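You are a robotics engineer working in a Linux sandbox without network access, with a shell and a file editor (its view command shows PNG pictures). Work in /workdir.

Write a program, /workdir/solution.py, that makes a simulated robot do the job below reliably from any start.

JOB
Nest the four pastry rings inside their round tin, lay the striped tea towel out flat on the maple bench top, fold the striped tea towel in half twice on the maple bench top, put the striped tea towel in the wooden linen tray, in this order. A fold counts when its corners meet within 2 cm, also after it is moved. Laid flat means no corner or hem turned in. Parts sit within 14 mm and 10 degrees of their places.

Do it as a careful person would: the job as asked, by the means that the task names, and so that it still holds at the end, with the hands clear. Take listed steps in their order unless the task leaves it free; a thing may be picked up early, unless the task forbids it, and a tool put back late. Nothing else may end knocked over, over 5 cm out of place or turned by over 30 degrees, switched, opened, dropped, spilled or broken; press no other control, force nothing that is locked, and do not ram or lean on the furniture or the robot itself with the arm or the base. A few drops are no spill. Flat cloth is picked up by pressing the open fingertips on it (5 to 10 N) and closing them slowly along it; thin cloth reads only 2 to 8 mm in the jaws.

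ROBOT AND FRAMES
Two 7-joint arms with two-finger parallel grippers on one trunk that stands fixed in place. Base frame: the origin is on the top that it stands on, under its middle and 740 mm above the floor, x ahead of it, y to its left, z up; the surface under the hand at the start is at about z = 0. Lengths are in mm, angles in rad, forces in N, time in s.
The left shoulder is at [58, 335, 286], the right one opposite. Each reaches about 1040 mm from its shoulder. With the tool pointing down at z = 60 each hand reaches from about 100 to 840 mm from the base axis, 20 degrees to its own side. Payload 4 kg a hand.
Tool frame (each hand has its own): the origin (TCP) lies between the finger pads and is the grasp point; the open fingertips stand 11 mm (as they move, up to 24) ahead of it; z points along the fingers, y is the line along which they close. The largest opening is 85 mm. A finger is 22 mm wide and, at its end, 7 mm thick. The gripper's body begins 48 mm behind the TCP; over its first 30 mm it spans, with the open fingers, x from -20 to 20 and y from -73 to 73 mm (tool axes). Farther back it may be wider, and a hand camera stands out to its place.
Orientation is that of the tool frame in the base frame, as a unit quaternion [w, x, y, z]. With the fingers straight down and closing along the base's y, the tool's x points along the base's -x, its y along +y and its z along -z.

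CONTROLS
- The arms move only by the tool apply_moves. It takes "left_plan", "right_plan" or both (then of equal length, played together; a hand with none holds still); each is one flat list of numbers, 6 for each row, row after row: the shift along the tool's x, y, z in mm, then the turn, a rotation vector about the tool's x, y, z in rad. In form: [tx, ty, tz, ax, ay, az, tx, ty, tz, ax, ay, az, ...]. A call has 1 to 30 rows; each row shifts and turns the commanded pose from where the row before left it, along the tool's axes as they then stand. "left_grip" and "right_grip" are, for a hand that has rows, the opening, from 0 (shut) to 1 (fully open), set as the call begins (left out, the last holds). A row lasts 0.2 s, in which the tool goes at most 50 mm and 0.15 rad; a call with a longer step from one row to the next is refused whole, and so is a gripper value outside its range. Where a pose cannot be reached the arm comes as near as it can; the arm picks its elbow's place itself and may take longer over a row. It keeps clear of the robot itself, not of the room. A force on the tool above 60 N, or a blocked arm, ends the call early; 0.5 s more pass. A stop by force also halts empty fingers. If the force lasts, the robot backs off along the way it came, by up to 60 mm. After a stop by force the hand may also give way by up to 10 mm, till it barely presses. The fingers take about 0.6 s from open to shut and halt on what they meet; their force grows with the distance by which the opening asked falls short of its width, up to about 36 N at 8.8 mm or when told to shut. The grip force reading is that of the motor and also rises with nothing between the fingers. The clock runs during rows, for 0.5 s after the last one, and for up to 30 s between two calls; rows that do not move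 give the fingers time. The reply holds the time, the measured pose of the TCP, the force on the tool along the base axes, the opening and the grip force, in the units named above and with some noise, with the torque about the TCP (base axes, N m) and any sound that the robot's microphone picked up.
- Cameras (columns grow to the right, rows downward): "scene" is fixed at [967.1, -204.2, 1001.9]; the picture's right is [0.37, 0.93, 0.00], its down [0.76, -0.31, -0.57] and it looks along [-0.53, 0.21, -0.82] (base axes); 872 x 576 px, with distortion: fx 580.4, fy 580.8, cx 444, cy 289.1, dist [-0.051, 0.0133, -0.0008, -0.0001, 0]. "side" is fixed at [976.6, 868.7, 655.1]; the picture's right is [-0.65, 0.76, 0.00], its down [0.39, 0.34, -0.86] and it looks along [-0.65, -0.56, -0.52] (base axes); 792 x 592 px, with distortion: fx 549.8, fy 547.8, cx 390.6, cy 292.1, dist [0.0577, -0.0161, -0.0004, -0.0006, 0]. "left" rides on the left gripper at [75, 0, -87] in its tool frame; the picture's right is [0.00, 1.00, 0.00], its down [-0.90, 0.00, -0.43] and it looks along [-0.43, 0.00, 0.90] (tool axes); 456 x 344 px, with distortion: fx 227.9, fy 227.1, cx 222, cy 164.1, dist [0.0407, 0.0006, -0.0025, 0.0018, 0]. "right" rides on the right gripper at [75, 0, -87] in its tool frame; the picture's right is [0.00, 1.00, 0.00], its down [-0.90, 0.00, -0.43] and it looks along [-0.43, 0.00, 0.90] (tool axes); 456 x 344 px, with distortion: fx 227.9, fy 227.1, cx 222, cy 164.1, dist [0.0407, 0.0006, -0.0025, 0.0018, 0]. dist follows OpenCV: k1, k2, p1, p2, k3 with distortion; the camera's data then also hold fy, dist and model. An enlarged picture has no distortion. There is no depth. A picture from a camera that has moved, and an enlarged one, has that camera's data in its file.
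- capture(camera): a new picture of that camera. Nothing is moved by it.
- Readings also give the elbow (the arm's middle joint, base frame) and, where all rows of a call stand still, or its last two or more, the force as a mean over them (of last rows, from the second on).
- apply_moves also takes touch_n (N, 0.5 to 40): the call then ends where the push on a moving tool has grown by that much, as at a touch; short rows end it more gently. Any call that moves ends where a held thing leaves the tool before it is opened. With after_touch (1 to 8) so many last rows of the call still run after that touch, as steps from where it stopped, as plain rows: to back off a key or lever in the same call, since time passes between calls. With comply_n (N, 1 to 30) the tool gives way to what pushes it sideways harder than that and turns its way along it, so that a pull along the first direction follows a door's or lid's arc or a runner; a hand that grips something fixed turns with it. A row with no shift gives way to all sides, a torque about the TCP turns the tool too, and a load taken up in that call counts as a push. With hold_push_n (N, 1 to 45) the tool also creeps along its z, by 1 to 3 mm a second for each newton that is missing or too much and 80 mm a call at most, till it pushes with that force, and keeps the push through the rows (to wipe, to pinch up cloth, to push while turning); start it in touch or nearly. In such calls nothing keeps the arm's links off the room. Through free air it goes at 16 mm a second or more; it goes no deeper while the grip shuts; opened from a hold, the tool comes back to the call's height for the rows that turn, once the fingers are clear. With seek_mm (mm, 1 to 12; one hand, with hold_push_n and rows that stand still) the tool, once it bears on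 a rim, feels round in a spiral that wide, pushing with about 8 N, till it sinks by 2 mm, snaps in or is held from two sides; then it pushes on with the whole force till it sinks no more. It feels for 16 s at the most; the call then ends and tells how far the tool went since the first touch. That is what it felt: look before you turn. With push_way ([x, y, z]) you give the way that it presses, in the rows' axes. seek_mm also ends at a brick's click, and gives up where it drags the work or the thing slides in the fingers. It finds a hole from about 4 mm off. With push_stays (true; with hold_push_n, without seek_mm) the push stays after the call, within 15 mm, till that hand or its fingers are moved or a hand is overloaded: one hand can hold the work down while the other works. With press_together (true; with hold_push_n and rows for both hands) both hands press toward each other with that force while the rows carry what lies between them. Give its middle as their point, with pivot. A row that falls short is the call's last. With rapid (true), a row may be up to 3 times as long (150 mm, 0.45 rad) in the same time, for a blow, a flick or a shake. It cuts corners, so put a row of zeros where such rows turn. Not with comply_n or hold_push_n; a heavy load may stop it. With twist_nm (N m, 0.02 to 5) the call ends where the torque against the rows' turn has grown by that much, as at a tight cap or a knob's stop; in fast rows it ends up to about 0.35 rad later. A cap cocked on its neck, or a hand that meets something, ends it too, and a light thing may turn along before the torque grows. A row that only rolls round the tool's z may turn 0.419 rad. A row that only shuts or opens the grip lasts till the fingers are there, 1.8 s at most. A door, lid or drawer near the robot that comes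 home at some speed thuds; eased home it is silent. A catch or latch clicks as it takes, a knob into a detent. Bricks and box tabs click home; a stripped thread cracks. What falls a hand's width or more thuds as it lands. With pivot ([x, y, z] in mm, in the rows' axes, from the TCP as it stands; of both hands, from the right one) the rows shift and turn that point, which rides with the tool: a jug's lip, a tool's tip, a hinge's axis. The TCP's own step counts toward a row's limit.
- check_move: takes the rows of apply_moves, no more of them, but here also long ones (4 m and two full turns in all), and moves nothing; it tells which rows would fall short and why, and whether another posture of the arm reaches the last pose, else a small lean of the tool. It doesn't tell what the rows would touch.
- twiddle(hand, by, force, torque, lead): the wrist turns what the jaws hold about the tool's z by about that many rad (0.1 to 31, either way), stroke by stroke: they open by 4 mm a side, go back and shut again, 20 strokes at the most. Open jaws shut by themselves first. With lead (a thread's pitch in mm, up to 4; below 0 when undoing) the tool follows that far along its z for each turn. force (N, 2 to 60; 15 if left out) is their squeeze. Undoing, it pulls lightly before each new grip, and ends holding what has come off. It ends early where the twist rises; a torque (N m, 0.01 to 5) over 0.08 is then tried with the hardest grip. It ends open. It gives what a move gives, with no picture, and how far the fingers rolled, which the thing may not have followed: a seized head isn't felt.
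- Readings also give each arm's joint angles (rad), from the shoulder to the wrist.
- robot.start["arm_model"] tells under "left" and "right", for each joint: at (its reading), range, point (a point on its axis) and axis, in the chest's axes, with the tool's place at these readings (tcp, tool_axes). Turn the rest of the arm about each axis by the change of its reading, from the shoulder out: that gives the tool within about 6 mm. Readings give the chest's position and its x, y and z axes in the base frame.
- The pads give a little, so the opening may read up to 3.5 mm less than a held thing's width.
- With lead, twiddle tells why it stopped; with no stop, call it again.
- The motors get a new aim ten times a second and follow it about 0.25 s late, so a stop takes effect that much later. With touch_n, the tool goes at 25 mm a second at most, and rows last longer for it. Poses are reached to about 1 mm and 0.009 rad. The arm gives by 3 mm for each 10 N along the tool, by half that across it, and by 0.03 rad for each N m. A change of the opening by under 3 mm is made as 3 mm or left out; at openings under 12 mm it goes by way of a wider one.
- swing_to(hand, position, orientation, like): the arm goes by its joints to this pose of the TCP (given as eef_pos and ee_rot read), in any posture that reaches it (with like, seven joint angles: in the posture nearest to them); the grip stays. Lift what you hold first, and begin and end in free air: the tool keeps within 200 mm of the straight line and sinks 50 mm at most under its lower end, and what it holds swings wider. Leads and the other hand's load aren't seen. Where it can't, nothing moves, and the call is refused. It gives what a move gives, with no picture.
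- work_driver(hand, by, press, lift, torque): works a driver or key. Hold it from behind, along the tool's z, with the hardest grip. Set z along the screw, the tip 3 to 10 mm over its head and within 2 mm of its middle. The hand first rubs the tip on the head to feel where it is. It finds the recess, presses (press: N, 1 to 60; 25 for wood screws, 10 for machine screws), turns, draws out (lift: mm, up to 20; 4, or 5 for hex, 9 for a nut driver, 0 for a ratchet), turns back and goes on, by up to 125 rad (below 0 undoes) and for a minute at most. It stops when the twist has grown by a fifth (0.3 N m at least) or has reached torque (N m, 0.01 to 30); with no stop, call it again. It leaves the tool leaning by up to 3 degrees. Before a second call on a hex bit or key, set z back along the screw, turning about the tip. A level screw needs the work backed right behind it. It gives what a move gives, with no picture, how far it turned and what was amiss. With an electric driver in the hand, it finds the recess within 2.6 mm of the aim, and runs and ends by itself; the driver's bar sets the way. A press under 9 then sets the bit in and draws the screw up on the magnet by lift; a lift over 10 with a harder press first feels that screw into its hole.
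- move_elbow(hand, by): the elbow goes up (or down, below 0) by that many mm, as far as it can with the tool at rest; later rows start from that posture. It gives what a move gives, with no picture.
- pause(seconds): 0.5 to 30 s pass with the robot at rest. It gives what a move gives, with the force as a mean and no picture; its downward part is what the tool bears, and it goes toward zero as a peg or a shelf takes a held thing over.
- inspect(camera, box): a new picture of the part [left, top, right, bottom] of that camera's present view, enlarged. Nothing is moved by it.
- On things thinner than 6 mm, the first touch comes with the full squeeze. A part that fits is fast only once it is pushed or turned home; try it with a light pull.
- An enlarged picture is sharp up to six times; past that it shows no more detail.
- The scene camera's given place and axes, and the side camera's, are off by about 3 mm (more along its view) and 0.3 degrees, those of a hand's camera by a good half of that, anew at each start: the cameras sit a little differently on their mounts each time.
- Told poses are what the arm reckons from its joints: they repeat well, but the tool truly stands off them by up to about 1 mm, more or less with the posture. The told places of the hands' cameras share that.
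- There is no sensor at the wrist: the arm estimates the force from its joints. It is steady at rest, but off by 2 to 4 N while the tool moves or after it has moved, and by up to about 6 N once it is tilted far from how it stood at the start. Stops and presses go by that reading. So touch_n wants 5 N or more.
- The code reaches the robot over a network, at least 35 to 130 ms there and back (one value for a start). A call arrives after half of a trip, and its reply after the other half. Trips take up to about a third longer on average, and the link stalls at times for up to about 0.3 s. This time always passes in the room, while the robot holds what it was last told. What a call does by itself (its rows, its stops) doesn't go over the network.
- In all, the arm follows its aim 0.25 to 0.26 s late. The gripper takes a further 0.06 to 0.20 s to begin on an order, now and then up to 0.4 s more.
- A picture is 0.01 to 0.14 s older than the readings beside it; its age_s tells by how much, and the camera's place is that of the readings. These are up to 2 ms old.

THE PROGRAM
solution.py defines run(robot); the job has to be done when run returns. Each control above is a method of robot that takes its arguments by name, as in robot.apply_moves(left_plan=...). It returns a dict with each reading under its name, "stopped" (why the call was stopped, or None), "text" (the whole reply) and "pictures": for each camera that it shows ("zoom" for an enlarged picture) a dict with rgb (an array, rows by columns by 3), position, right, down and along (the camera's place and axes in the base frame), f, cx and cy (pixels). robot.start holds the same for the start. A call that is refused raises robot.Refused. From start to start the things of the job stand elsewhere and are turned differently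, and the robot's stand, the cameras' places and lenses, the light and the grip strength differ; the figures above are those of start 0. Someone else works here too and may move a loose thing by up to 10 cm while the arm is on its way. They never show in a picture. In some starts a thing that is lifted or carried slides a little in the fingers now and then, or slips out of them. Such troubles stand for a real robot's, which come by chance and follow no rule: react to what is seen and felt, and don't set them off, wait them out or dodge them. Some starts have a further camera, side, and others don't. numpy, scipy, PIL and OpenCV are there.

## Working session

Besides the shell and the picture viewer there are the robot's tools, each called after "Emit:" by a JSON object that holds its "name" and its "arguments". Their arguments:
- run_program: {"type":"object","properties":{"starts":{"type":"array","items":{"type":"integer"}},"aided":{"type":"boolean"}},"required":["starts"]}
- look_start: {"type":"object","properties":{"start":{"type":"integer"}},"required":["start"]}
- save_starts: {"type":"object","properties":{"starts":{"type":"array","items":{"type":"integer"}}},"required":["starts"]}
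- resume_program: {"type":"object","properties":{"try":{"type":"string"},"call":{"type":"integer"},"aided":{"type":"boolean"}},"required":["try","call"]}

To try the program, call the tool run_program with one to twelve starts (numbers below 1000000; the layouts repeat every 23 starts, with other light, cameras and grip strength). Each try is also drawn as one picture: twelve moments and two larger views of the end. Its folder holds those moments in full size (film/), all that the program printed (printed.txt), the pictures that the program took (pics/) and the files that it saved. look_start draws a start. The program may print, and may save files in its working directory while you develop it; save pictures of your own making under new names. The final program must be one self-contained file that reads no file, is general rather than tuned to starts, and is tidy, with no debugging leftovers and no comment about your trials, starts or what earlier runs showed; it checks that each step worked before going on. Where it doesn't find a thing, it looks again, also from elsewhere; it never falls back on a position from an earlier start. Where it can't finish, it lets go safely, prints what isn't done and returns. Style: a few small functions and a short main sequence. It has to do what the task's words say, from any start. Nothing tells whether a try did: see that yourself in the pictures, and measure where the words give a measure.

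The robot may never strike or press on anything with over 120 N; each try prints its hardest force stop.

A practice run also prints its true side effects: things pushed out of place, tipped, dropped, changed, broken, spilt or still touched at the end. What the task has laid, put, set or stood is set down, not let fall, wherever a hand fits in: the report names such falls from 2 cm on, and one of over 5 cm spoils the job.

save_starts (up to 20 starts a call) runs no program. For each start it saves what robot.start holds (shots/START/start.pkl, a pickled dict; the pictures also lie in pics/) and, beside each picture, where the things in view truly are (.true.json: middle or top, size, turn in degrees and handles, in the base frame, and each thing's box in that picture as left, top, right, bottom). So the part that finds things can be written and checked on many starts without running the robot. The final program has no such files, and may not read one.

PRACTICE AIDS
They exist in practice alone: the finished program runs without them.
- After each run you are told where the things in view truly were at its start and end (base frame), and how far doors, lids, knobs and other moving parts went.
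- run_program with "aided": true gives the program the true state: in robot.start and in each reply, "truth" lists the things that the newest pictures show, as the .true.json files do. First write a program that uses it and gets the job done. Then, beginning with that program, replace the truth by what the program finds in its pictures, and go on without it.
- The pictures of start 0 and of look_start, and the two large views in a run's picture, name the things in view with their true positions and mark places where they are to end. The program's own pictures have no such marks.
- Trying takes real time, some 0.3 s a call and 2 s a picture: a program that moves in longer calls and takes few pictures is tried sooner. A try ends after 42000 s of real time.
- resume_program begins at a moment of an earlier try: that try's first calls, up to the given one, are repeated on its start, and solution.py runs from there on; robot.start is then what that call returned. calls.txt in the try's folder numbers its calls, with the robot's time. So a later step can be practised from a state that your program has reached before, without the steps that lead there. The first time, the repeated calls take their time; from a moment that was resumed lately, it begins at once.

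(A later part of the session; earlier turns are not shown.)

```bash
cd /workdir; cat src/50_towel.py
```

```text
# ---------------------------------------------------------------- handling cloth

Pinch = namedtuple("Pinch", "opening force thinnest thickest")  # with the openings that tell of a good hold

CORNER_PINCHES = (Pinch(56, 8, 1.75, 7), Pinch(62, 10, 1.4, 7))
SHEET_PINCH, CREASE_PINCH = Pinch(42, 8, 1.4, 7), Pinch(80, 8, 4, 16)
CORNER_INSET = 42


def level_lean(hand, at, yaw):
    """The lean that the arm needs at a place on the bench, taken so that both fingertips stay level."""
    out = at - SHOULDERS[hand][:2]
    share = heading(yaw) @ unit(out)
    return heading(yaw) * least_lean(norm(out), 0) / np.copysign(max(abs(share), 0.5), share)


def bear_down(bot, hands, opening, force, **options):
    """Push until each hand bears on the cloth with this force, or sinks no more."""
    for _ in range(4):
        before = {hand: bot.pose(hand).at[2] for hand in hands}
        bot.grip(dict.fromkeys(hands, opening), 5, hold_push_n=force, **options)
        if all(bot.load(hand) > force - 2 or bot.pose(hand).at[2] > before[hand] - 0.5 for hand in hands):
            return


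def press(bot, spots, opening, force, lean=(0, 0), height=6, **options):
    """Set the open fingertips on cloth that lies so high, and press; spots give each hand's place and yaw."""
    bot.follow({hand: [fingertips(hand, at, 80, yaw, opening)]
                + [fingertips(hand, at, z, yaw, opening, level_lean(hand, at, yaw) + lean) for z in (height + 14, height)]
                for hand, (at, yaw) in spots.items()}, grips=dict.fromkeys(spots, opening))
    bear_down(bot, spots, opening, force, **options)


def slant_for(drop, opening):
    """The lean that puts one fingertip so much lower than the other."""
    return drop / (opening + 7)


def work_fingers(bot, stills, first, last, force, drop=0):
    """Close or open the fingers slowly along the cloth.

    Each hand's `still` points to a finger that stays put; the other one keeps lower than that by `drop`."""
    openings = np.linspace(first, last, 1 + max(5, int(np.ceil(abs(first - last) / 9.5))))
    for before, after in zip(openings, openings[1:]):
        ways = {}
        for hand, still in stills.items():
            pose, more = bot.pose(hand), slant_for(drop, after) - slant_for(drop, before)
            axes = turned(-more * at_height(across(still), 0)) @ pose.axes
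            tips = tips_of(pose, before) + at_height(still, 0) * (before - after) / 2
            ways[hand] = [Pose(tips - tip_length(before) * axes[:, 2], axes)]
        bot.send(bot.route(ways, 48), dict.fromkeys(stills, after), hold_push_n=force)


def shut_and_lift(bot, hands, kind):
    """Gives the hands without a good hold."""
    bot.grip(dict.fromkeys(hands, 0))
    for _ in range(2):
        jammed = [hand for hand in hands if bot.opening(hand) > kind.thickest]
        if jammed:
            bot.shift(dict.fromkeys(jammed, 2 * UP), grips={hand: bot.opening(hand) + 5 for hand in jammed})
            bot.grip(dict.fromkeys(jammed, 0))
    bot.shift(dict.fromkeys(hands, 18 * UP))
    return [hand for hand in hands if not bot.has_cloth(hand) or bot.opening(hand) < kind.thinnest]


def gather(bot, hands, kind):
    """Push up a ridge between the pressing fingers and take it; gives the hands without a good hold."""
    work_fingers(bot, dict.fromkeys(hands, (0, 0)), kind.opening, max(kind.thickest, 9), kind.force)
    bot.shift(dict.fromkeys(hands, 5 * UP))
    return shut_and_lift(bot, hands, kind)


def pinch(bot, spots, kind, **options):
    press(bot, spots, kind.opening, kind.force, **options)
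    return gather(bot, list(spots), kind)


def unpinch(bot, stills, opening):
    """Stroke the ridges flat that the lowered fingers hold, and let go."""
    bear_down(bot, stills, 0, 8)
    work_fingers(bot, stills, 4, opening, 8)
    bot.shift(dict.fromkeys(stills, 70 * UP))


def pinch_corners(bot, corners, inset=CORNER_INSET, **options):
    """Take corners, each given with its direction into the cloth; the fingers close along that."""
    for deeper, kind in zip((0, 12), CORNER_PINCHES):
        empty = pinch(bot, {hand: (tip + (inset + deeper) * inward, bearing(inward) - SIDE[hand] * np.pi / 2)
                            for hand, (tip, inward) in corners.items()}, kind, **options)
        corners = {hand: corners[hand] for hand in empty}
        if not corners:
            return
    raise Trouble("the fingers did not get hold of a corner of the towel")


def carry(bot, hold, way, step=48, rest=0, lean=None):
    """Move hands as one through places, heights and turns; the hold gives each hand's offset and yaw."""
    bot.follow({hand: [fingertips(hand, at + rotated(offset, turn), z, yaw + turn, 0, lean) for at, z, turn in way]
                for hand, (offset, yaw) in hold.items()}, step, rest=rest)
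    if not all(map(bot.has_cloth, hold)):
        raise Trouble("the towel slipped out of the fingers")


def release(bot, hands, opening=40):
    bot.grip(dict.fromkeys(hands, opening))
    bot.shift(dict.fromkeys(hands, 70 * UP), 25)


def abreast(span, splay=0.0):
    """The hold of hands side by side, turned so that the cloth leads off forward (splay above 0) or backward."""
    return {hand: (np.array([0, SIDE[hand] * span / 2]), -np.pi + SIDE[hand] * splay) for hand in HANDS}


def spots_of(hold, at, turn=0.0):
    return {hand: (at + rotated(offset, turn), yaw + turn) for hand, (offset, yaw) in hold.items()}


def stretch(bot, at, z, splay, least, most):
    """Draw the hands apart until the cloth between them is taut; gives their span."""
    def span():
        return norm(tips_of(bot.pose("left")) - tips_of(bot.pose("right")))

    carry(bot, abreast(min(span() - 10, least), splay), [(at, z, 0)])
    stopped = bot.shift({hand: [0, SIDE[hand] * (most - span()) / 2, 0] for hand in HANDS}, 3.5, touch_n=6)
    if stopped and "as much as was asked" not in stopped:
        raise Trouble(stopped)
    return span() - 6


def slide_cloth(bot, stages, opening=40, **options):
    """Press on cloth with both hands and slide it along; each stage gives the hands' places and yaws."""
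    press(bot, stages[0], opening, 8, **options)
    ways = {hand: [fingertips(hand, at, tips_of(bot.pose(hand), opening)[2], yaw, opening, level_lean(hand, at, yaw))
                   for at, yaw in (spots[hand] for spots in stages[1:])] for hand in HANDS}
    bot.send(bot.route(ways, 8), hold_push_n=8)
    bot.shift(dict.fromkeys(HANDS, 8 * UP))
    release(bot, HANDS, opening + 10)


def see_towel(bot, hand, at, distance=480, size=(400, 640), z=2, others=None):
    """The towel from above; the view widens and moves on if it isn't there."""
    others = [other for other in HANDS if other != hand] if others is None else others
    for aside in (0, 150, -150):
        cloth = find_cloth(look_down(bot, hand, np.add(at, (0, aside)), distance, size, others), z)
        if cloth:
            return cloth
        distance, size = 520, (500, 800)
    raise Trouble("the towel is nowhere to be seen")


def set_cloth_down(bot, y):
    """Lower what the hands still hold onto the free stretch of the bench, and let go of it."""
    for _ in range(2):
        tips = {hand: tips_of(bot.pose(hand)) for hand in HANDS if bot.has_cloth(hand)}
        if tips:
            with suppress(Trouble):
                bot.park([hand for hand in HANDS if hand not in tips])
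            middle = np.mean(list(tips.values()), 0)
            hold = {hand: (0.95 * (tips[hand] - middle)[:2], lean_and_yaw(hand, bot.pose(hand))[1]) for hand in tips}
            with suppress(Trouble):
                carry(bot, hold, [(middle[:2], max(middle[2], 240), 0), ((340, y), 240, 0), ((470, y), 25, 0)], 35)
                release(bot, hold)
    for hand in filter(bot.has_cloth, HANDS):
        with suppress(Trouble):
            bot.feel(hand, (25 - tips_of(bot.pose(hand))[2]) * UP, 5)
        release(bot, [hand])
    with suppress(Trouble):
        bot.park(HANDS)


# ---------------------------------------------------------------- spreading the towel

FLAT_X = BENCH_FRONT - 16 - TOWEL_SHORT / 2  # the middle of the flat towel


def trail(bot, holder, y):
    """Let the towel hang from one hand and draw it across the bench; gives its tail, which is always a corner."""
    hold, side = {holder: (np.zeros(2), -np.pi)}, SIDE[holder]
    end = np.array([400, y + 215 * side])
    for lower in (0, 130, 230):
        way = [((x, y + aside * side), z - lower, 0)
               for x, aside, z in ((420, -185, 555), (410, -30, 420), (400, 120, 310), (400, 215, 290))]
        carry(bot, hold, [((430, y + 30 * side), 330, 0), way[0]], rest=3)
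        carry(bot, hold, way[1:], rest=1)
        cloth = find_cloth(look_down(bot, OTHER[holder], (410, y - 110 * side), 300, (260, 300)), 2)
        if cloth and norm(cloth.outline - end).max() > 200:
            tip, inward = cloth_tip(cloth, norm(cloth.outline - end))
            return tip, unit(inward + unit(end - tip))
        bot.park([OTHER[holder]])
    raise Trouble("the towel hangs in a bundle")


def take_diagonal(bot, y):
    """Pass the towel from hand to hand by its tail until the hands hold opposite corners; gives their span."""
    holder = next(filter(bot.has_cloth, HANDS))
    try:
        for _ in range(8):
            if bot.has_cloth(OTHER[holder]):
                release(bot, [OTHER[holder]])
            bot.park([OTHER[holder]])
            pinch_corners(bot, {OTHER[holder]: trail(bot, holder, y)}, CORNER_INSET - 4)
            span = stretch(bot, (360, y - 10), 320, 0, 380, 490)
            if span > 360:
                return span
            holder = OTHER[holder]
        raise Trouble("the towel stays tangled")
    except Trouble:
        set_cloth_down(bot, y)
        raise


def take_long_hem(bot, span, y):
    """Lay the towel down as two flaps behind its diagonal, and move one hand on to the upper flap's corner."""
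    hold = abreast(span - 14)
    carry(bot, hold, [((260, y - 10), 315, 0)], rest=4)
    carry(bot, hold, [((x, y - 10), z, 0) for x, z in ((290, 240), (430, 120), (530, 50))], 35)
    overlap = np.array([450, y - 10])
    flaps = find_cloth(bot.look("scene", at_height(rect_outline(Rect(overlap, 0, (300, 400))), 10)), 10)
    hand = "left" if flaps and np.prod(stripe_direction(flaps, overlap, 55)) < 0 else "right"
    carry(bot, {hand: hold[hand]}, [((530, y - 10 - 20 * SIDE[hand]), 25, 0)])
    release(bot, [hand])
    cloth = see_towel(bot, hand, (370, y - 10 + 60 * SIDE[hand]), 400, (340, 400), others=())
    pinch_corners(bot, {hand: cloth_tip(cloth, cloth.outline @ unit([-1, 0.35 * SIDE[hand]]))})


def lay_inward(bot, y):
    """Draw the towel in over the bench's edge, which smooths its far part, and set the held corners down."""
    hold = abreast(stretch(bot, (420, y), 330, np.pi / 4, 350, 430), np.pi / 4)
    carry(bot, hold, [((620, y), 320, 0)], rest=2)
    carry(bot, hold, [((x, y), z, 0) for x, z in ((610, 180), (450, 60), (315, 40), (325, 6))], 35)
    unpinch(bot, {hand: heading(-SIDE[hand] * np.pi / 4) for hand in HANDS}, 62)


def corner_of(sheet, k):
    corner = sheet.corners[k]
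    return corner, unit(unit(sheet.hems[k] - corner) + unit(sheet.hems[k - 1] - corner))


def lay_outward(bot, y):
    """Draw the towel outward until the held corners hang free beyond the bench's edge."""
    hold = abreast(stretch(bot, (420, y), 330, -np.pi / 4, 350, 430), -np.pi / 4)
    carry(bot, hold, [((220, y), 335, 0)], rest=3)
    carry(bot, hold, [((x, y), z, 0) for x, z in ((330, 275), (440, 160), (550, 50), (BENCH_FRONT + 25, 8))], 35)
    release(bot, HANDS)


def draw_into_place(bot, sheet, y):
    """Slide the towel by its near part, pressing well behind a hem that may be turned in."""
    near, turn = sheet.corners[1:3].mean(0), bearing(sheet.corners[1] - sheet.corners[2]) - np.pi / 2
    inset = 32 if sheet.missing[1:3].max() < 10 else 55
    slide_cloth(bot, [spots_of(abreast(320), near + inset * heading(turn), turn),
                      spots_of(abreast(328), (FLAT_X - TOWEL_SHORT / 2 + inset, y))])


def smooth_corner(bot, sheet, k):
    """Stroke a pleat out of a corner by opening the fingers over it."""
    hand, (corner, inward), missing = HANDS[k // 2], corner_of(sheet, k), min(sheet.missing[k], 22)
    press(bot, {hand: (corner + (missing + 33) * inward, easy_yaw(hand, corner, bearing(inward) + np.pi / 2))}, 36, 7)
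    work_fingers(bot, {hand: inward}, 36, 52 + missing, 7)
    bot.shift({hand: 60 * UP})


def lies_open(sheet):
    """Whether the towel lies as one sheet, with its length across the bench."""
    return (cloth_area(sheet.cloth) > 0.58 * TOWEL_LONG * TOWEL_SHORT and all(side_lengths(sheet) > (200, 390) * 2)
            and abs(stripe_direction(sheet.cloth, sheet.hems.mean(0), 100)[1]) > 0.9)


def lies_square(sheet, size, slack):
    return (max(sheet.missing.max(), raggedness(sheet) - 2) < slack
            and np.abs(side_lengths(sheet) - np.tile(size, 2)).max() < slack + 3)


def lay_anew(bot, sheet, y):
    """Take the open towel by its better long hem and draw it out behind that."""
    if sheet.missing[[0, 3]].max() < max(sheet.missing[1:3].max(), 9):
        pinch_corners(bot, {"left": corner_of(sheet, 0), "right": corner_of(sheet, 3)})
        lay_outward(bot, y)
    else:
        pinch_corners(bot, {"left": corner_of(sheet, 1), "right": corner_of(sheet, 2)})
        lay_inward(bot, y)


def spread_towel(bot, y):
    """Gives the towel once it lies flat in its place."""
    draws, relays, strokes = 2, 1, 1
    while bot.has_time():
        if any(map(bot.has_cloth, HANDS)):
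            take_long_hem(bot, take_diagonal(bot, y), y)
            lay_inward(bot, y)
            draws, relays, strokes = 2, 1, 0
        sheet = fit_sheet(see_towel(bot, "left", (FLAT_X, y)))
        is_open, is_flat = lies_open(sheet), lies_square(sheet, (TOWEL_SHORT, TOWEL_LONG), 10)
        overhangs = np.any((sheet.corners[[0, 3], 0] > BENCH_FRONT - 3) & (side_lengths(sheet)[::2] < TOWEL_SHORT - 6))
        if is_open and draws and (overhangs or is_flat and norm(sheet.hems.mean(0) - (FLAT_X, y)) > 30):
            draw_into_place(bot, sheet, y)
            draws -= 1
        elif is_open and is_flat:
            return sheet
        elif is_open and strokes and 8 < sheet.missing.max() < 25:
            smooth_corner(bot, sheet, np.argmax(sheet.missing))
            strokes -= 1
        elif is_open and relays and min(sheet.missing[[0, 3]].max(), sheet.missing[1:3].max()) < 18:
            lay_anew(bot, sheet, y)
            draws, relays, strokes = 2, relays - 1, 1
        else:
            pinch_corners(bot, {"left": free_corner(sheet.cloth, y)})
    raise Trouble("the towel would not lie flat")


# ---------------------------------------------------------------- folding the towel

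DOUBLED_SIZE, FOLDED_SIZE = (TOWEL_SHORT + 3, TOWEL_LONG / 2), (TOWEL_SHORT / 2 + 2, TOWEL_LONG / 2 + 3)
FIRST_FOLD_BIAS = (0, -3.2)  # the upper layer tends to come out longer
OVERHANG = 34


class Misfold(Trouble):
    """The corners of a fold do not meet; the topmost of them is the one to take the towel up by."""

    def __init__(self, text, corner):
        super().__init__(text)
        self.corner = corner


def stripe_inset(sheet):
    """How far the flat towel's first stripe runs from its far hem, which ends up on top of both folds."""
    near, far = sheet.hems[[1, 3]]
    return first_stripe(sheet.cloth, far, unit(near - far)) - (norm(far - near) - TOWEL_SHORT) / 2 - 1


def top_shortfall(sheet, k, stripe):
    """How far the top layer ends short of those under it at corner k, as its stripe tells."""
    beside = sheet.corners[k] + 30 * unit(sheet.corners[k - 1] - sheet.corners[k])
    return first_stripe(sheet.cloth, beside, unit(sheet.corners[k - 3] - sheet.corners[k])) - stripe


def hold_along(a, b, insets):
    """The middle between the left hand near a and the right one near b, and their hold on a ridge that joins them."""
    a, b, yaw = a + insets[0] * unit(b - a), b + insets[1] * unit(a - b), bearing(a - b) - np.pi
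    return (a + b) / 2, {"left": ((a - b) / 2, yaw), "right": ((b - a) / 2, yaw)}


def fold_across(bot, sheet, y):
    """Lift the towel by the line between its long hems' middles, and draw it to the left while laying it down doubled."""
    middle, length = np.array([FLAT_X, y]), TOWEL_LONG / 2
    far, near = sheet.hems[[3, 1]] + FIRST_FOLD_BIAS
    at, hold = hold_along(far, near, (18, 18))
    if pinch(bot, spots_of(hold, at), SHEET_PINCH):
        raise Trouble("the fingers did not get hold of the towel's middle")
    carry(bot, hold, [(at, 0.7 * length, 0)], 30)
    way = [(middle + (0, length / 2 - 10 - behind), z, -bearing(far - near))
           for behind, z in ((length + 35, length + 20), (length + 25, length), (25, 22), (0, 9))]
    carry(bot, hold, way[:1], 35, rest=4)
    carry(bot, hold, way[1:], 25)
    release(bot, hold, 24)
    sheet = fit_sheet(see_towel(bot, "left", middle, 480, (400, 340), 5))
    if not lies_square(sheet, DOUBLED_SIZE, 12):
        raise Misfold("the corners of the first fold do not meet", corner_of(sheet, 2))
    return sheet


def edge_grip(hand, at, z, roll=0.0, lean=1.15, turn=0.0):
    """The pose that holds cloth by its faces from the hand's own side, rolled this far toward the robot."""
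    side, swivel = SIDE[hand], 0.25 - roll / 28
    return fingertips(hand, at, z, turn - np.pi - side * (roll + swivel), 0, rotated((0, -side * lean), turn - side * swivel))


def edge_places(bot, y, length):
    """Where each hand can take the towel's overhanging end, and the like place at its near end."""
    corners, places = fit_sheet(see_towel(bot, "left", (430, y), 480, (400, 340), 5)).corners, {}
    for hand, (far, near) in zip(HANDS, corners[[[0, 1], [3, 2]]]):
        out, reach = unit(far - near), BENCH_FRONT + 17 - near[0]
        if not 4 < length - reach < 36:
            raise Trouble("the towel did not slide to the bench's edge")
        places[hand] = [near + along * out - (0, SIDE[hand] * 24) for along in (reach, length - reach)]
    return places


def withdraw(bot, opening):
    """Let go of an edge, with room for the lower fingers, and draw them out from under it."""
    bot.follow({hand: [shifted(bot.pose(hand), opening / 5 * UP)] for hand in HANDS}, 2, dict.fromkeys(HANDS, opening), rest=1)
    backs = {hand: shifted(bot.pose(hand), -40 * bot.pose(hand).axes[:, 2]) for hand in HANDS}
    bot.follow({hand: [back, shifted(back, 70 * UP)] for hand, back in backs.items()}, 15)


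def take_overhang(bot, places):
    """Take all layers by their faces beyond the bench's edge."""
    spots = {hand: far for hand, (far, _) in places.items()}
    bot.follow({hand: [edge_grip(hand, at + (10, SIDE[hand] * 50), z) for z in (90, -5)] for hand, at in spots.items()},
               grips=dict.fromkeys(HANDS, 62))
    bot.follow({hand: [edge_grip(hand, at, -5)] for hand, at in spots.items()}, 12)
    bot.follow({hand: [edge_grip(hand, at, 2)] for hand, at in spots.items()}, grips=dict.fromkeys(HANDS, 18))
    bot.grip(dict.fromkeys(HANDS, 0))
    if not all(map(bot.has_cloth, HANDS)):
        withdraw(bot, 40)
        raise Trouble("the fingers did not get hold of the towel's edge")


def fold_along(bot, sheet, y, stripe):
    """Slide the far hems over the bench's edge, take both layers there and turn them over onto the near corners."""
    far, turn = sheet.corners[[0, 3]].mean(0), bearing(sheet.hems[3] - sheet.hems[1])
    slide_cloth(bot, [spots_of(abreast(170), far - 55 * heading(turn), turn),
                      spots_of(abreast(170), (BENCH_FRONT + OVERHANG - 55, y))])
    places = edge_places(bot, y, side_lengths(sheet)[::2].mean())
    take_overhang(bot, places)
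    bot.follow({hand: [edge_grip(hand, far + (near - far) * (1 - np.cos(np.pi * t)) / 2,
                                 3 + 15 * t + 108 * np.sin(np.pi * t), 2.8 * t, 1.15 - 0.3 * t) for t in np.arange(1, 9) / 8]
                for hand, (far, near) in places.items()}, 25)
    withdraw(bot, 24)
    sheet = fit_sheet(see_towel(bot, "left", (360, y), 350, (280, 360), 7))
    if not (lies_square(sheet, FOLDED_SIZE, 11) and -5 < top_shortfall(sheet, 2, stripe) < 17):
        raise Misfold("the corners of the second fold do not meet", corner_of(sheet, 2))
    return sheet


# ---------------------------------------------------------------- the towel into the tray

def turn_to_edge(bot, sheet, y):
    """Slide the folded towel round by a quarter turn, until the end with its corners overhangs the bench's edge."""
    length, turn = side_lengths(sheet)[1::2].mean(), bearing(sheet.hems[0] - sheet.hems[2]) - np.pi / 2
    hold = {"left": (np.array([0, 136]), -np.pi), "right": (np.zeros(2), -1.5 * np.pi)}
    start, goal = sheet.hems[2] + rotated((0, 55), turn), np.array([BENCH_FRONT + OVERHANG - 55, y])
    slide_cloth(bot, [spots_of(hold, start + (goal - start) * (np.sin(t * np.pi / 2), t ** 1.5), turn + (np.pi / 2 - turn) * t)
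                      for t in np.linspace(0, 1, 6)], 56, height=10)
    return edge_places(bot, y, length)


def move_folded(bot, places, tray):
    """Let the towel hang from its corners' end, and draw it in over the tray's near wall."""
    (left, behind), (right, _) = places.values()
    at, span, end = (left + right) / 2, norm(left - right) - 8, norm(left - behind) / 2 - 8
    way = [(at - (back, 0), z, roll, 1.15, 0) for back, z, roll in ((30, 85, 0.5), (95, 165, 1.1), (170, 270, 1.4))]
    way += [(tray.at + ahead * heading(tray.angle), z, roll, lean, tray.angle)
            for ahead, z, roll, lean in ((-172, 270, 1.4, 1), (-170, 240, 1.4, 1), (-110, 218, 1.2, 1),
                                         (end - 24, 48, 0.4, 0.85), (end, TRAY_FLOOR + 19, 0.2, 0.8))]
    for part in (way[:4], way[4:]):
        bot.follow({hand: [edge_grip(hand, at + rotated((0, SIDE[hand] * span / 2), turn), z, roll, lean, turn)
                           for at, z, roll, lean, turn in part] for hand in HANDS}, 25, rest=3)
        if not all(map(bot.has_cloth, HANDS)):
            raise Trouble("the towel slipped out of the fingers")


def nudge(bot, sheet, shift, turn):
    """Press on the folded towel near the side that is to lead, and slide it by a shift and a turn about its middle."""
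    middle, yaw = sheet.hems.mean(0), bearing(sheet.hems[1] - sheet.hems[3])
    lead = 45 * unit(shift)
    press(bot, {"right": (middle + lead, yaw)}, 60, 8, height=TRAY_FLOOR + 10)
    pose = bot.pose("right")
    goal = Pose(pose.at + at_height(shift + 2 * unit(shift) + rotated(lead, turn) - lead, 0), turned(turn * UP) @ pose.axes)
    bot.send(bot.route({"right": [goal]}, 5), hold_push_n=8)
    bot.shift({"right": 70 * UP}, 25)


def see_in_tray(bot):
    bot.park(["left"])
    tray = measure_tray(bot)
    return tray, fit_sheet(see_towel(bot, "right", tray.at, 400, (340, 340), TRAY_FLOOR + 7))


def lay_in_tray(bot, sheet, y, tray, stripe):
    places = turn_to_edge(bot, sheet, y)
    take_overhang(bot, places)
    move_folded(bot, places, tray)
    withdraw(bot, 36)
    for _ in range(4):
        tray, sheet = see_in_tray(bot)
        if not (lies_square(sheet, FOLDED_SIZE[::-1], 13) and -5 < top_shortfall(sheet, 3, stripe) < 18):
            raise Misfold("the towel did not stay folded in the tray", corner_of(sheet, 3))
        shift, turn = tray.at - sheet.hems.mean(0), tray.angle - bearing(sheet.hems[3] - sheet.hems[1])
        if norm(shift) < 9 and abs(turn) < 0.12:
            return
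        nudge(bot, sheet, shift, turn)
    raise Trouble("the towel would not lie in the middle of the tray")


def take_up_again(bot, bench, corner):
    """Lift a badly folded towel by its top corner, if that is known, and clear the bench for spreading it."""
    if corner:
        bot.park(["right"])
        pinch_corners(bot, {"left": corner}, height=TRAY_FLOOR + 6)
        carry(bot, {"left": (np.zeros(2), -np.pi)}, [(corner[0], 380, 0), ((420, bench.folding_y + 60), 540, 0)])
    elif not bench.has_room:
        set_cloth_down(bot, bench.folding_y)
    if not bench.has_room:
        bench.make_room()


def put_towel_away(bot, bench):
    corner = None
    for tries_left in reversed(range(8)):
        try:
            take_up_again(bot, bench, corner)
            sheet = spread_towel(bot, bench.middle)
            stripe = stripe_inset(sheet)
            sheet = fold_across(bot, sheet, bench.folding_y)
            sheet = fold_along(bot, sheet, bench.folding_y, stripe)
            return lay_in_tray(bot, sheet, bench.folding_y, bench.bring_tray(), stripe)
        except Trouble as trouble:
            if not (tries_left and bot.has_time()):
                set_cloth_down(bot, bench.folding_y)
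                raise
            print("Beginning again with the towel:", trouble)
            corner = trouble.corner if isinstance(trouble, Misfold) else None
```

```bash
cd /workdir; cat src/10_head.py src/30_robot.py src/80_main.py src/90_debug.py
```

```text
"""Nest four pastry rings in their tin, then spread a tea towel, fold it twice and lay it in the tray.

Lengths are in mm and angles in rad, in the robot's base frame.
"""
from collections import namedtuple
from contextlib import suppress
from itertools import product, repeat, takewhile

import cv2
import numpy as np
from scipy import ndimage
from scipy.optimize import least_squares, minimize
from scipy.spatial.transform import Rotation

RINGS = {"red": 30, "yellow": 40, "green": 50, "blue": 60}  # diameters, in the order of nesting
RING_HEIGHT = 28
RIM_INSET = 1.6  # from a ring's outside to the middle of its fluted edge
TIN_DIAMETER, TIN_HEIGHT, TIN_FLOOR = 72, 14, 2.5
BOARD_SIZE, BOARD_HEIGHT = (270, 190), 10
TRAY_SIZE, TRAY_HEIGHT, TRAY_FLOOR = (320, 260), 30, 6
TOWEL_LONG, TOWEL_SHORT = 470, 330
BENCH_FRONT = 577
HANDS = ("left", "right")
UP = np.array([0.0, 0.0, 1.0])

Pose = namedtuple("Pose", "at axes")
Round = namedtuple("Round", "at axis")  # a ring's middle, or the middle of the tin's rim
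Rect = namedtuple("Rect", "at angle size")  # size[0] lies along the angle


class Trouble(Exception):
    """A step did not go as it should."""


# ---------------------------------------------------------------- geometry

def norm(v):
    return np.linalg.norm(v, axis=-1)


def unit(v):
    return np.asarray(v, float) / max(norm(v), 1e-9)


def heading(angle):
    return np.array([np.cos(angle), np.sin(angle)])


def bearing(v):
    return np.arctan2(v[1], v[0])


def across(v):
    return np.array([-v[1], v[0]])


def rotated(v, angle):
    return np.cos(angle) * np.asarray(v) + np.sin(angle) * across(v)


def at_height(xy, z):
    xy = np.asarray(xy, float)[..., :2]
    return np.concatenate([xy, np.full(xy.shape[:-1] + (1,), float(z))], -1)


def turned(vector):
    return Rotation.from_rotvec(vector).as_matrix()


def turn_onto(a, b):
    """The smallest rotation that takes direction a to direction b."""
    normal = np.cross(a, b)
    return turned(unit(normal) * np.arctan2(norm(normal), a @ b))


def tilt(axis):
    return np.arccos(min(abs(axis[2]), 1.0))


def downward(yaw=0.0, pitch=0.0):
    """Tool axes with the fingers down; at yaw 0 they close along y, with the camera toward the robot."""
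    return turned(UP * yaw) @ np.diag([-1.0, 1.0, -1.0]) @ turned([0, pitch, 0])


def circle(centre, axis, radius, count=60):
    angles = np.arange(count) * 2 * np.pi / count
    return centre + radius * at_height(heading(angles).T, 0) @ turn_onto(UP, axis).T


def ball(centre, radius):
    return np.concatenate([circle(centre, axis, radius, 16) for axis in np.eye(3)])


def rect_axes(rect):
    return np.array([heading(rect.angle), across(heading(rect.angle))])


def rect_corners(rect):
    signs = np.array([[1, 1], [-1, 1], [-1, -1], [1, -1]])
    return rect.at + (signs * rect.size / 2) @ rect_axes(rect)


def rect_outline(rect, count=30):
    corners = rect_corners(rect)
    return np.linspace(corners, np.roll(corners, -1, 0), count, endpoint=False).reshape(-1, 2)


def outside_by(rect, points):
    """How far points lie outside a rectangle; below 0 inside it."""
    beyond = np.abs((np.asarray(points)[..., :2] - rect.at) @ rect_axes(rect).T) - np.array(rect.size) / 2
    return norm(np.maximum(beyond, 0)) + np.minimum(beyond.max(-1), 0)


# ---------------------------------------------------------------- the robot

SHOULDERS = {"left": np.array([60.0, 330.0, 286.0]), "right": np.array([60.0, -330.0, 286.0])}
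CAMERA_IN_TOOL = np.array([75.0, 0.0, -87.0])
SIDE = {"left": 1, "right": -1}
OTHER = {"left": "right", "right": "left"}
PARKED = {"left": np.array([300.0, 640.0, 330.0]), "right": np.array([400.0, -440.0, 330.0])}
MAX_OPENING = 85
TRAVEL_HEIGHT = 120
PATIENCE = 1800  # seconds after which a step that went wrong is not begun again


def tip_length(opening):
    """How far the fingertips stand ahead of the TCP."""
    return np.sqrt(57 ** 2 - (opening / 2 - 5.5) ** 2) - 32.7


def hand_boxes(opening):
    """The hand as boxes in the tool frame, each with its low and high corner: four of the fingers, body, camera."""
    tip, gap = tip_length(opening), opening / 2
    finger = [([-11, gap, tip - 20], [11, gap + 9, tip]), ([-19, 0.6 * gap, -50], [19, gap + 31, tip - 27])]
    mirrored = [([a[0], -b[1], a[2]], [b[0], -a[1], b[2]]) for a, b in finger]
    return np.array(finger + mirrored + [([-38, -45, -220], [38, 45, -65]), (CAMERA_IN_TOOL - 20, CAMERA_IN_TOOL + 20)])


def clearance(pose, opening, obstacles):
    """The least distance from the hand at this pose to any of these points."""
    local = ((obstacles - pose.at) @ pose.axes)[:, None]
    low, high = hand_boxes(opening).transpose(1, 0, 2)
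    beyond = np.maximum(low - local, local - high)
    return (norm(np.maximum(beyond, 0)) + np.minimum(beyond.max(-1), 0)).min(initial=1e3)


def easy_yaw(hand, at, yaw=None, period=np.pi):
    """The yaw in the middle of the wrist's range at a place, or the equivalent of a yaw that is nearest to it."""
    middle = bearing(at[:2] - SHOULDERS[hand][:2]) - np.pi
    return middle if yaw is None else middle + (yaw - middle + period / 2) % period - period / 2


def leaning(lean, yaw):
    """Tool axes at a yaw, leant over by a level rotation vector."""
    return turned(lean) @ downward(yaw)


def least_lean(radius, z):
    """How far the fingers should point away from the shoulder here, so that the elbow stays ahead of it if it can."""
    upper, fore, hand = 421, 314, 336
    costs = {}
    for lean in np.arange(-40, 60) / 50:
        wrist = np.array([radius - hand * np.sin(lean), z + hand * np.cos(lean) - SHOULDERS["left"][2]])
        span = norm(wrist)
        if 262 < span < 712:
            upper_rise = bearing(wrist) + np.arccos((span ** 2 + upper ** 2 - fore ** 2) / (2 * span * upper))
            fore_rise = bearing(wrist) - np.arccos((span ** 2 + fore ** 2 - upper ** 2) / (2 * span * fore))
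            if fore_rise + np.pi / 2 - lean < 1.98:
                costs[lean] = abs(lean) + 5 * max(upper_rise - 1.48, 0)
    if not costs:
        raise Trouble("a place is out of reach")
    return min(costs, key=costs.get)


def fingertips(hand, at, z, yaw, opening=0, lean=None):
    """The pose that has the fingertips at this place; with no lean given, as upright as the arm allows."""
    out = np.asarray(at, float)[:2] - SHOULDERS[hand][:2]
    middle = easy_yaw(hand, np.asarray(at, float))
    yaw = middle + np.clip((yaw - middle + np.pi) % (2 * np.pi) - np.pi, -2.9, 2.9)
    lean = least_lean(norm(out), z) * unit(out) if lean is None else lean
    axes = leaning(-at_height(across(lean), 0), yaw)
    return Pose(at_height(at, z) - tip_length(opening) * axes[:, 2], axes)


def parked(hand):
    return Pose(PARKED[hand], downward(easy_yaw(hand, PARKED[hand])))


def tips_of(pose, opening=0):
    return pose.at + tip_length(opening) * pose.axes[:, 2]


def lean_and_yaw(hand, pose):
    lean = turn_onto(-UP, pose.axes[:, 2])
    yaw = bearing(-(lean.T @ pose.axes)[:, 0])
    return Rotation.from_matrix(lean).as_rotvec(), easy_yaw(hand, pose.at, yaw, 2 * np.pi)


def between(hand, a, b, count):
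    """Poses along the straight way from a to b, with the wrist turning the way that its range allows."""
    (lean_a, yaw_a), (lean_b, yaw_b) = lean_and_yaw(hand, a), lean_and_yaw(hand, b)
    return [Pose(a.at + (b.at - a.at) * t, leaning(lean_a + (lean_b - lean_a) * t, yaw_a + (yaw_b - yaw_a) * t))
            for t in np.arange(1, count + 1) / count]


def row_count(hand, a, b, step):
    (lean_a, yaw_a), (lean_b, yaw_b) = lean_and_yaw(hand, a), lean_and_yaw(hand, b)
    turn = norm(lean_b - lean_a) + abs(yaw_b - yaw_a)
    return int(np.ceil(max(norm(b.at - a.at) / step, turn / 0.145, 1e-3)))


def hands_apart(a, b):
    """The least distance between the two hands' axes, from the grippers' bodies up to the wrists."""
    one, other = (pose.at - np.linspace(50, 312, 10)[:, None] * pose.axes[:, 2] for pose in (a, b))
    return norm(one[:, None] - other).min()


def as_rows(poses):
    return [float(value) for a, b in zip(poses, poses[1:])
            for value in (*a.axes.T @ (b.at - a.at), *Rotation.from_matrix(a.axes.T @ b.axes).as_rotvec())]


def shifted(pose, shift):
    return Pose(pose.at + shift, pose.axes)


def view_pose(target, distance, yaw):
    """The upright hand pose whose camera has the target in the middle of the view that the fingers leave free."""
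    axes = downward(yaw)
    return Pose(target - axes @ (distance * unit([-0.19, 0, 1]) + CAMERA_IN_TOOL), axes)


def mount_error(picture, pose):
    """How far a hand camera sits from its told place, in the tool frame, by where it sees the open fingers' edges."""
    field = edge_distance(morph(tints(picture["rgb"], picture["wood"])[0] < -0.85, cv2.MORPH_OPEN, 2))
    edges = np.concatenate([np.linspace([7.5, 42.6, 11], [-4.5, 42.6, 11], 8),
                            np.linspace([-10.5, 42.6, 5], [-10.5, 42.6, -13], 8)])
    edges, error = np.concatenate([edges, edges * [1, -1, 1]]), np.zeros(3)
    for softness in (7, 1):
        fit = least_squares(lambda e: sample(field, project(picture, pose.at + (edges - e) @ pose.axes.T), 30),
                            error, loss="cauchy", f_scale=softness)
        error = fit.x
    return error if np.mean(np.abs(fit.fun) < 1.5) > 0.8 else np.zeros(3)


class Bot:
    """The robot's controls in terms of poses in the base frame."""

    def __init__(self, robot):
        self.robot, self.readings, self.wood, self.mounts, self.asked = robot, robot.start, {}, {}, {}

    def pose(self, hand):
        w, x, y, z = self.readings[hand + "_ee_rot"]
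        return Pose(np.array(self.readings[hand + "_eef_pos"], float), Rotation.from_quat([x, y, z, w]).as_matrix())

    def opening(self, hand):
        return self.readings[hand + "_grip_width"]

    def load(self, hand):
        return self.readings[hand + "_ft_force"][2]

    def has_time(self):
        return self.readings["t"] < PATIENCE

    def holds(self, hand):
        return self.readings[hand + "_grasp_force"] > 5 and self.opening(hand) > 0.8

    def has_cloth(self, hand):
        return self.asked.get(hand) == 0 and 0.8 < self.opening(hand) < 20

    def send(self, paths, grips=None, **options):
        """Play lists of poses, one row from each to the next; gives the reason if that was stopped."""
        self.asked.update(grips or {})
        options.update({hand + "_grip": min(opening / MAX_OPENING, 1.0) for hand, opening in (grips or {}).items()})
        for first in range(0, len(next(iter(paths.values()))) - 1, 30):
            plans = {hand + "_plan": as_rows(path[first:first + 31]) for hand, path in paths.items()}
            try:
                self.readings = self.robot.apply_moves(**plans, **options)
            except self.robot.Refused as refusal:
                raise Trouble(f"a move was refused: {refusal}") from refusal
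            if self.readings["stopped"]:
                return self.readings["stopped"]
        return None

    def route(self, ways, step, rest=0):
        """Rows through lists of waypoints, which the hands pass at the same moments."""
        paths = {hand: [self.pose(hand)] for hand in ways}
        for goals in zip(*ways.values()):
            count = max(row_count(hand, paths[hand][-1], goal, step) for hand, goal in zip(ways, goals))
            for hand, goal in zip(ways, goals):
                paths[hand] += between(hand, paths[hand][-1], goal, count)
        return {hand: path + path[-1:] * rest for hand, path in paths.items()}

    def follow(self, ways, step=48, grips=None, rest=0):
        paths = self.route(ways, step, rest)
        gaps = [hands_apart(*poses) for poses in zip(*(paths.get(hand, repeat(self.pose(hand))) for hand in HANDS))]
        if min(gaps) < min(125, gaps[0] - 5):
            raise Trouble("the hands would come too near each other")
        stopped = self.send(paths, grips)
        if stopped:
            raise Trouble(stopped)
        for hand, way in ways.items():
            if norm(self.pose(hand).at - way[-1].at) > 15:
                raise Trouble(f"the {hand} hand did not get to its goal")

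    def move(self, hand, *way, step=48, grip=None, rest=0):
        self.follow({hand: way}, step, None if grip is None else {hand: grip}, rest)

    def feel(self, hand, shift, step):
        """Move slowly until the tool meets something; tells whether it did."""
        stopped = self.shift({hand: shift}, step, touch_n=6)
        if stopped and "as much as was asked" not in stopped:
            raise Trouble(stopped)
        return bool(stopped)

    def grip(self, grips, rows=1, **options):
        self.send({hand: [self.pose(hand)] * (rows + 1) for hand in grips}, grips, **options)

    def shift(self, shifts, step=48, **options):
        return self.send(self.route({hand: [shifted(self.pose(hand), shift)] for hand, shift in shifts.items()}, step),
                         **options)

    def rise(self, hands, z):
        low = [hand for hand in hands if self.pose(hand).at[2] < z]
        if low:
            self.follow({hand: [Pose(at_height(self.pose(hand).at, z), self.pose(hand).axes)] for hand in low})

    def park(self, hands):
        """Raise the hands and take them to their own sides, out of the fixed camera's view of the work."""
        if hands:
            self.rise(hands, TRAVEL_HEIGHT)
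            self.unwind(hands)
            self.follow({hand: [parked(hand)] for hand in hands}, grips=dict.fromkeys(hands, MAX_OPENING))

    def unwind(self, hands):
        """Swing arms whose upper joints have wound round against each other back into their usual posture."""
        for hand in hands:
            if abs(self.readings[hand + "_joint angles"][2]) > 1.3:
                self.rise([hand], 250)
                at, axes = parked(hand)
                x, y, z, w = Rotation.from_matrix(axes).as_quat().tolist()
                usual = [-SIDE[hand] * float(bearing(at - SHOULDERS[hand])), 0.2, 0, 1.5, 0, 1.4, 0]
                with suppress(self.robot.Refused):
                    self.readings = self.robot.swing_to(hand=hand, position=at.tolist(), orientation=[w, x, y, z],
                                                        like=usual)

    def calibrate(self):
        """Have each hand's camera look at its own fingertips against the bare back of the bench."""
        places = {"left": np.array([280.0, 330.0, 220.0]), "right": np.array([240.0, -140.0, 200.0])}
        self.follow({hand: [Pose(at, downward(-np.pi))] for hand, at in places.items()},
                    grips={hand: MAX_OPENING for hand in HANDS}, rest=2)
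        for hand in HANDS:
            pose = self.pose(hand)
            tips = pose.at + np.array(list(product((-25, 25), (-55, 55), [11]))) @ pose.axes.T
            self.mounts[hand] = mount_error(self.look(hand, tips), pose)
        self.park(HANDS)

    def look(self, camera, around=None):
        """A picture, enlarged to what holds these points, with the wood's colour and where no robot is in the way."""
        if around is None or camera not in self.wood:
            picture = self.annotate(self.robot.capture(camera=camera)["pictures"][camera], camera)
            if around is None:
                return picture
        pixels = project(self.camera_now(camera), around)
        size = self.robot.start["pictures"][camera]["rgb"].shape[1::-1]
        low, high = np.clip(pixels.min(0), 0, np.subtract(size, 30)), np.clip(pixels.max(0), 30, size)
        box = [int(v) for v in (*low, *np.maximum(high, low + 30))]
        return self.annotate(self.robot.inspect(camera=camera, box=box)["pictures"]["zoom"], camera)

    def camera_now(self, camera):
        picture = dict(self.robot.start["pictures"][camera])
        if camera in HANDS:
            then, now = Bot(self.robot).pose(camera), self.pose(camera)
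            turn = now.axes @ then.axes.T
            picture.update({axis: turn @ picture[axis] for axis in ("right", "down", "along")},
                           position=now.at + turn @ (picture["position"] - then.at))
        return picture

    def annotate(self, picture, camera):
        if camera in self.mounts:
            picture = dict(picture, position=picture["position"] + self.pose(camera).axes @ self.mounts[camera])
        picture = dict(picture, clear=(~self.own_body(picture, camera)).astype(np.float32))
        if camera not in self.wood:
            pixels = project(picture, np.array(list(product(range(120, 560, 6), range(-120, 400, 6), [0]))))
            columns, rows = pixels[sample(picture["clear"], pixels) > 0.99].astype(int).T
            rgb = picture["rgb"][rows, columns].astype(np.float32)
            warmth = rgb[:, 0] / (rgb[:, 2] + 1)
            self.wood[camera] = np.median(rgb[warmth > 0.85 * np.percentile(warmth, 70)], 0)
        return dict(picture, wood=self.wood[camera])

    def own_body(self, picture, camera):
        """The pixels that the robot's hands and arms cover."""
        parts = []
        for hand in HANDS:
            pose, shoulder = self.pose(hand), SHOULDERS[hand]
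            boxes = hand_boxes(self.opening(hand)) + np.array([[-1.5], [1.5]])
            parts += [pose.at + np.array(list(product(*box.T))) @ pose.axes.T
                      for box in (boxes[:4] if hand == camera else boxes)]
            joints = [at_height(shoulder, 0), shoulder, np.array(self.readings[hand + "_elbow"], float),
                      pose.at - 310 * pose.axes[:, 2], pose.at - 190 * pose.axes[:, 2]]
            for a, b in list(zip(joints, joints[1:]))[:1 if hand == camera else None]:
                parts.append(np.concatenate([circle(end, unit(b - a), 58, 12) for end in np.linspace(a, b, 8)]))
        parts.append(np.concatenate([circle(z * UP, UP, 60, 12) for z in (0, 120)]))
        covered = np.zeros(picture["rgb"].shape[:2], bool)
        for points in parts:
            ahead = (points - picture["position"]) @ picture["along"] > 0.55 * norm(points - picture["position"])
            covered |= hull_mask(covered.shape, project(picture, points[ahead]))
        return covered


# ---------------------------------------------------------------- the job

def attempt(steps):
    """Take named steps in order; at the first that fails, print it and those after it as not done."""
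    for number, step in enumerate(steps.values()):
        try:
            step()
        except Trouble as trouble:
            print(f"Not done, because {trouble}:", "; ".join(list(steps)[number:]))
            return


def run(robot):
    bot = Bot(robot)
    bench = Bench(bot)
    attempt({"get ready": bot.calibrate,
             "nest the rings in their tin": lambda: nest_rings(bot),
             "lay the towel flat, fold it twice and put it in the tray": lambda: put_towel_away(bot, bench)})
    attempt({"slide the tray back to its place": bench.restore})
    attempt({"take the hands clear": lambda: bot.park(HANDS)})


# ================= development only
import builtins, functools, pickle, time, traceback
_log = open('log.txt', 'w'); _S = {'n': 0, 'pics': []}
def _fmt(v):
    if isinstance(v, Round): return f"R({np.round(v.at,1).tolist()} t{np.degrees(tilt(v.axis)):.0f})"
    if isinstance(v, Pose): return f"P({np.round(v.at).tolist()})"
    if isinstance(v, Rect): return f"Rect({np.round(v.at).tolist()} {np.degrees(v.angle):.1f} {np.round(v.size).tolist()})"
    if isinstance(v, np.ndarray): return str(np.round(v, 1).tolist()) if v.size < 17 else f'arr{v.shape}'
    if isinstance(v, dict): return 'pic' if 'rgb' in v else '{' + ','.join(f'{k}:{_fmt(x)}' for k, x in v.items()) + '}'
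    if isinstance(v, (list, tuple)): return '[' + ','.join(map(_fmt, v[:8])) + ']'
    if isinstance(v, (float, np.floating)): return f'{v:.2f}'
    if isinstance(v, (Bot, Plan)): return ''
    return str(v)
def log(*a): builtins.print(f"[{_S['n']}|{_S.get('t',0):.0f}]", *map(_fmt, a), file=_log, flush=True)
def print(*a): log("PRINT", *a)
def _truth(name):
    for o in _S.get('truth', []):
        if name in o['name'] and 'centre' in o:
            if 'own_corners' in o: return {k: v for k, v in o.items() if k not in ('box', 'name', 'corners', 'centre')}
            return o['centre'], o['tilt']
class _Spy:
    def __init__(s, r):
        s.r = r; s.start = r.start; s.Refused = r.Refused
        if len(s.start.get('pictures') or {}) < 3:
            reps = {c: r.capture(camera=c) for c in ('left', 'right', 'scene')}
            s.start = dict(r.start if 'left_eef_pos' in r.start else r.pause(seconds=0.5), pictures={c: p['pictures'][c] for c, p in reps.items()}, truth=reps['scene'].get('truth'))
    def __getattr__(s, name):
        def call(**kw):
            rep = getattr(s.r, name)(**kw); _S['n'] += 1
            if 't' in rep: _S['t'] = rep['t']
            if rep.get('truth'): _S['truth'] = rep['truth']
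            extra = [l for l in rep['text'].split('\n') if not l.startswith(('left_', 'right_', 'chest', 't:', 'stops so far', 'left joints', 'right joints'))]
            if name == 'apply_moves':
                log('   mv', *[f"{h[0]}{np.round(rep[h+'_eef_pos']).astype(int).tolist()} F{np.round(rep[h+'_ft_force']).astype(int).tolist()} w{rep[h+'_grip_width']}/{rep[h+'_grasp_force']} j{np.round(rep[h+'_joint angles'][:3],1).tolist()}".replace(', ', ',') for h in HANDS if h + '_plan' in kw], len(kw.get('left_plan', kw.get('right_plan'))) // 6, *extra)
            elif name not in ('capture', 'inspect'): log('   ', name, *extra)
            return rep
        return call
def _trace(name, truth=None):
    f = globals().get(name)
    if f is None: return
    @functools.wraps(f)
    def g(*a, **k):
        if truth is None: log('>', name, *a)
        try: r = f(*a, **k)
        except Trouble as e: log('! ', name, str(e)); raise
        if truth is not None or r is not None: log('<', name, r, *([] if not truth else ['TRUE', _truth(truth(a))]))
        return r
    globals()[name] = g
_look = Bot.look
def _look2(s, camera, around=None):
    p = _look(s, camera, around)
    pickle.dump(dict(p, clear=p['clear'].astype(np.uint8), camera=camera, truth=_S.get('truth')), open(f"p{_S['n']:03d}.pkl", 'wb')); return p
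Bot.look = _look2
for _n in ('survey_rings', 'level_tin', 'stand_up', 'nest_ring', 'let_go_of_ring', 'set_down'): _trace(_n)
_trace('fit_tin', lambda a: 'round tin'); _trace('fit_ring', lambda a: a[1] + ' pastry'); _trace('ring_in_tin', lambda a: a[2] + ' pastry'); _trace('mount_error', 0); _trace('slid_down', 0); _trace('fit_level_tin', lambda a: 'round tin'); _trace('lower_into_tin')
_run = run
def run(robot):
    t0 = time.time()
    try: _run(_Spy(robot))
    except Exception: log(traceback.format_exc()); builtins.print(traceback.format_exc().strip().split('\n')[-1][:120])
    log('real', time.time() - t0)
```

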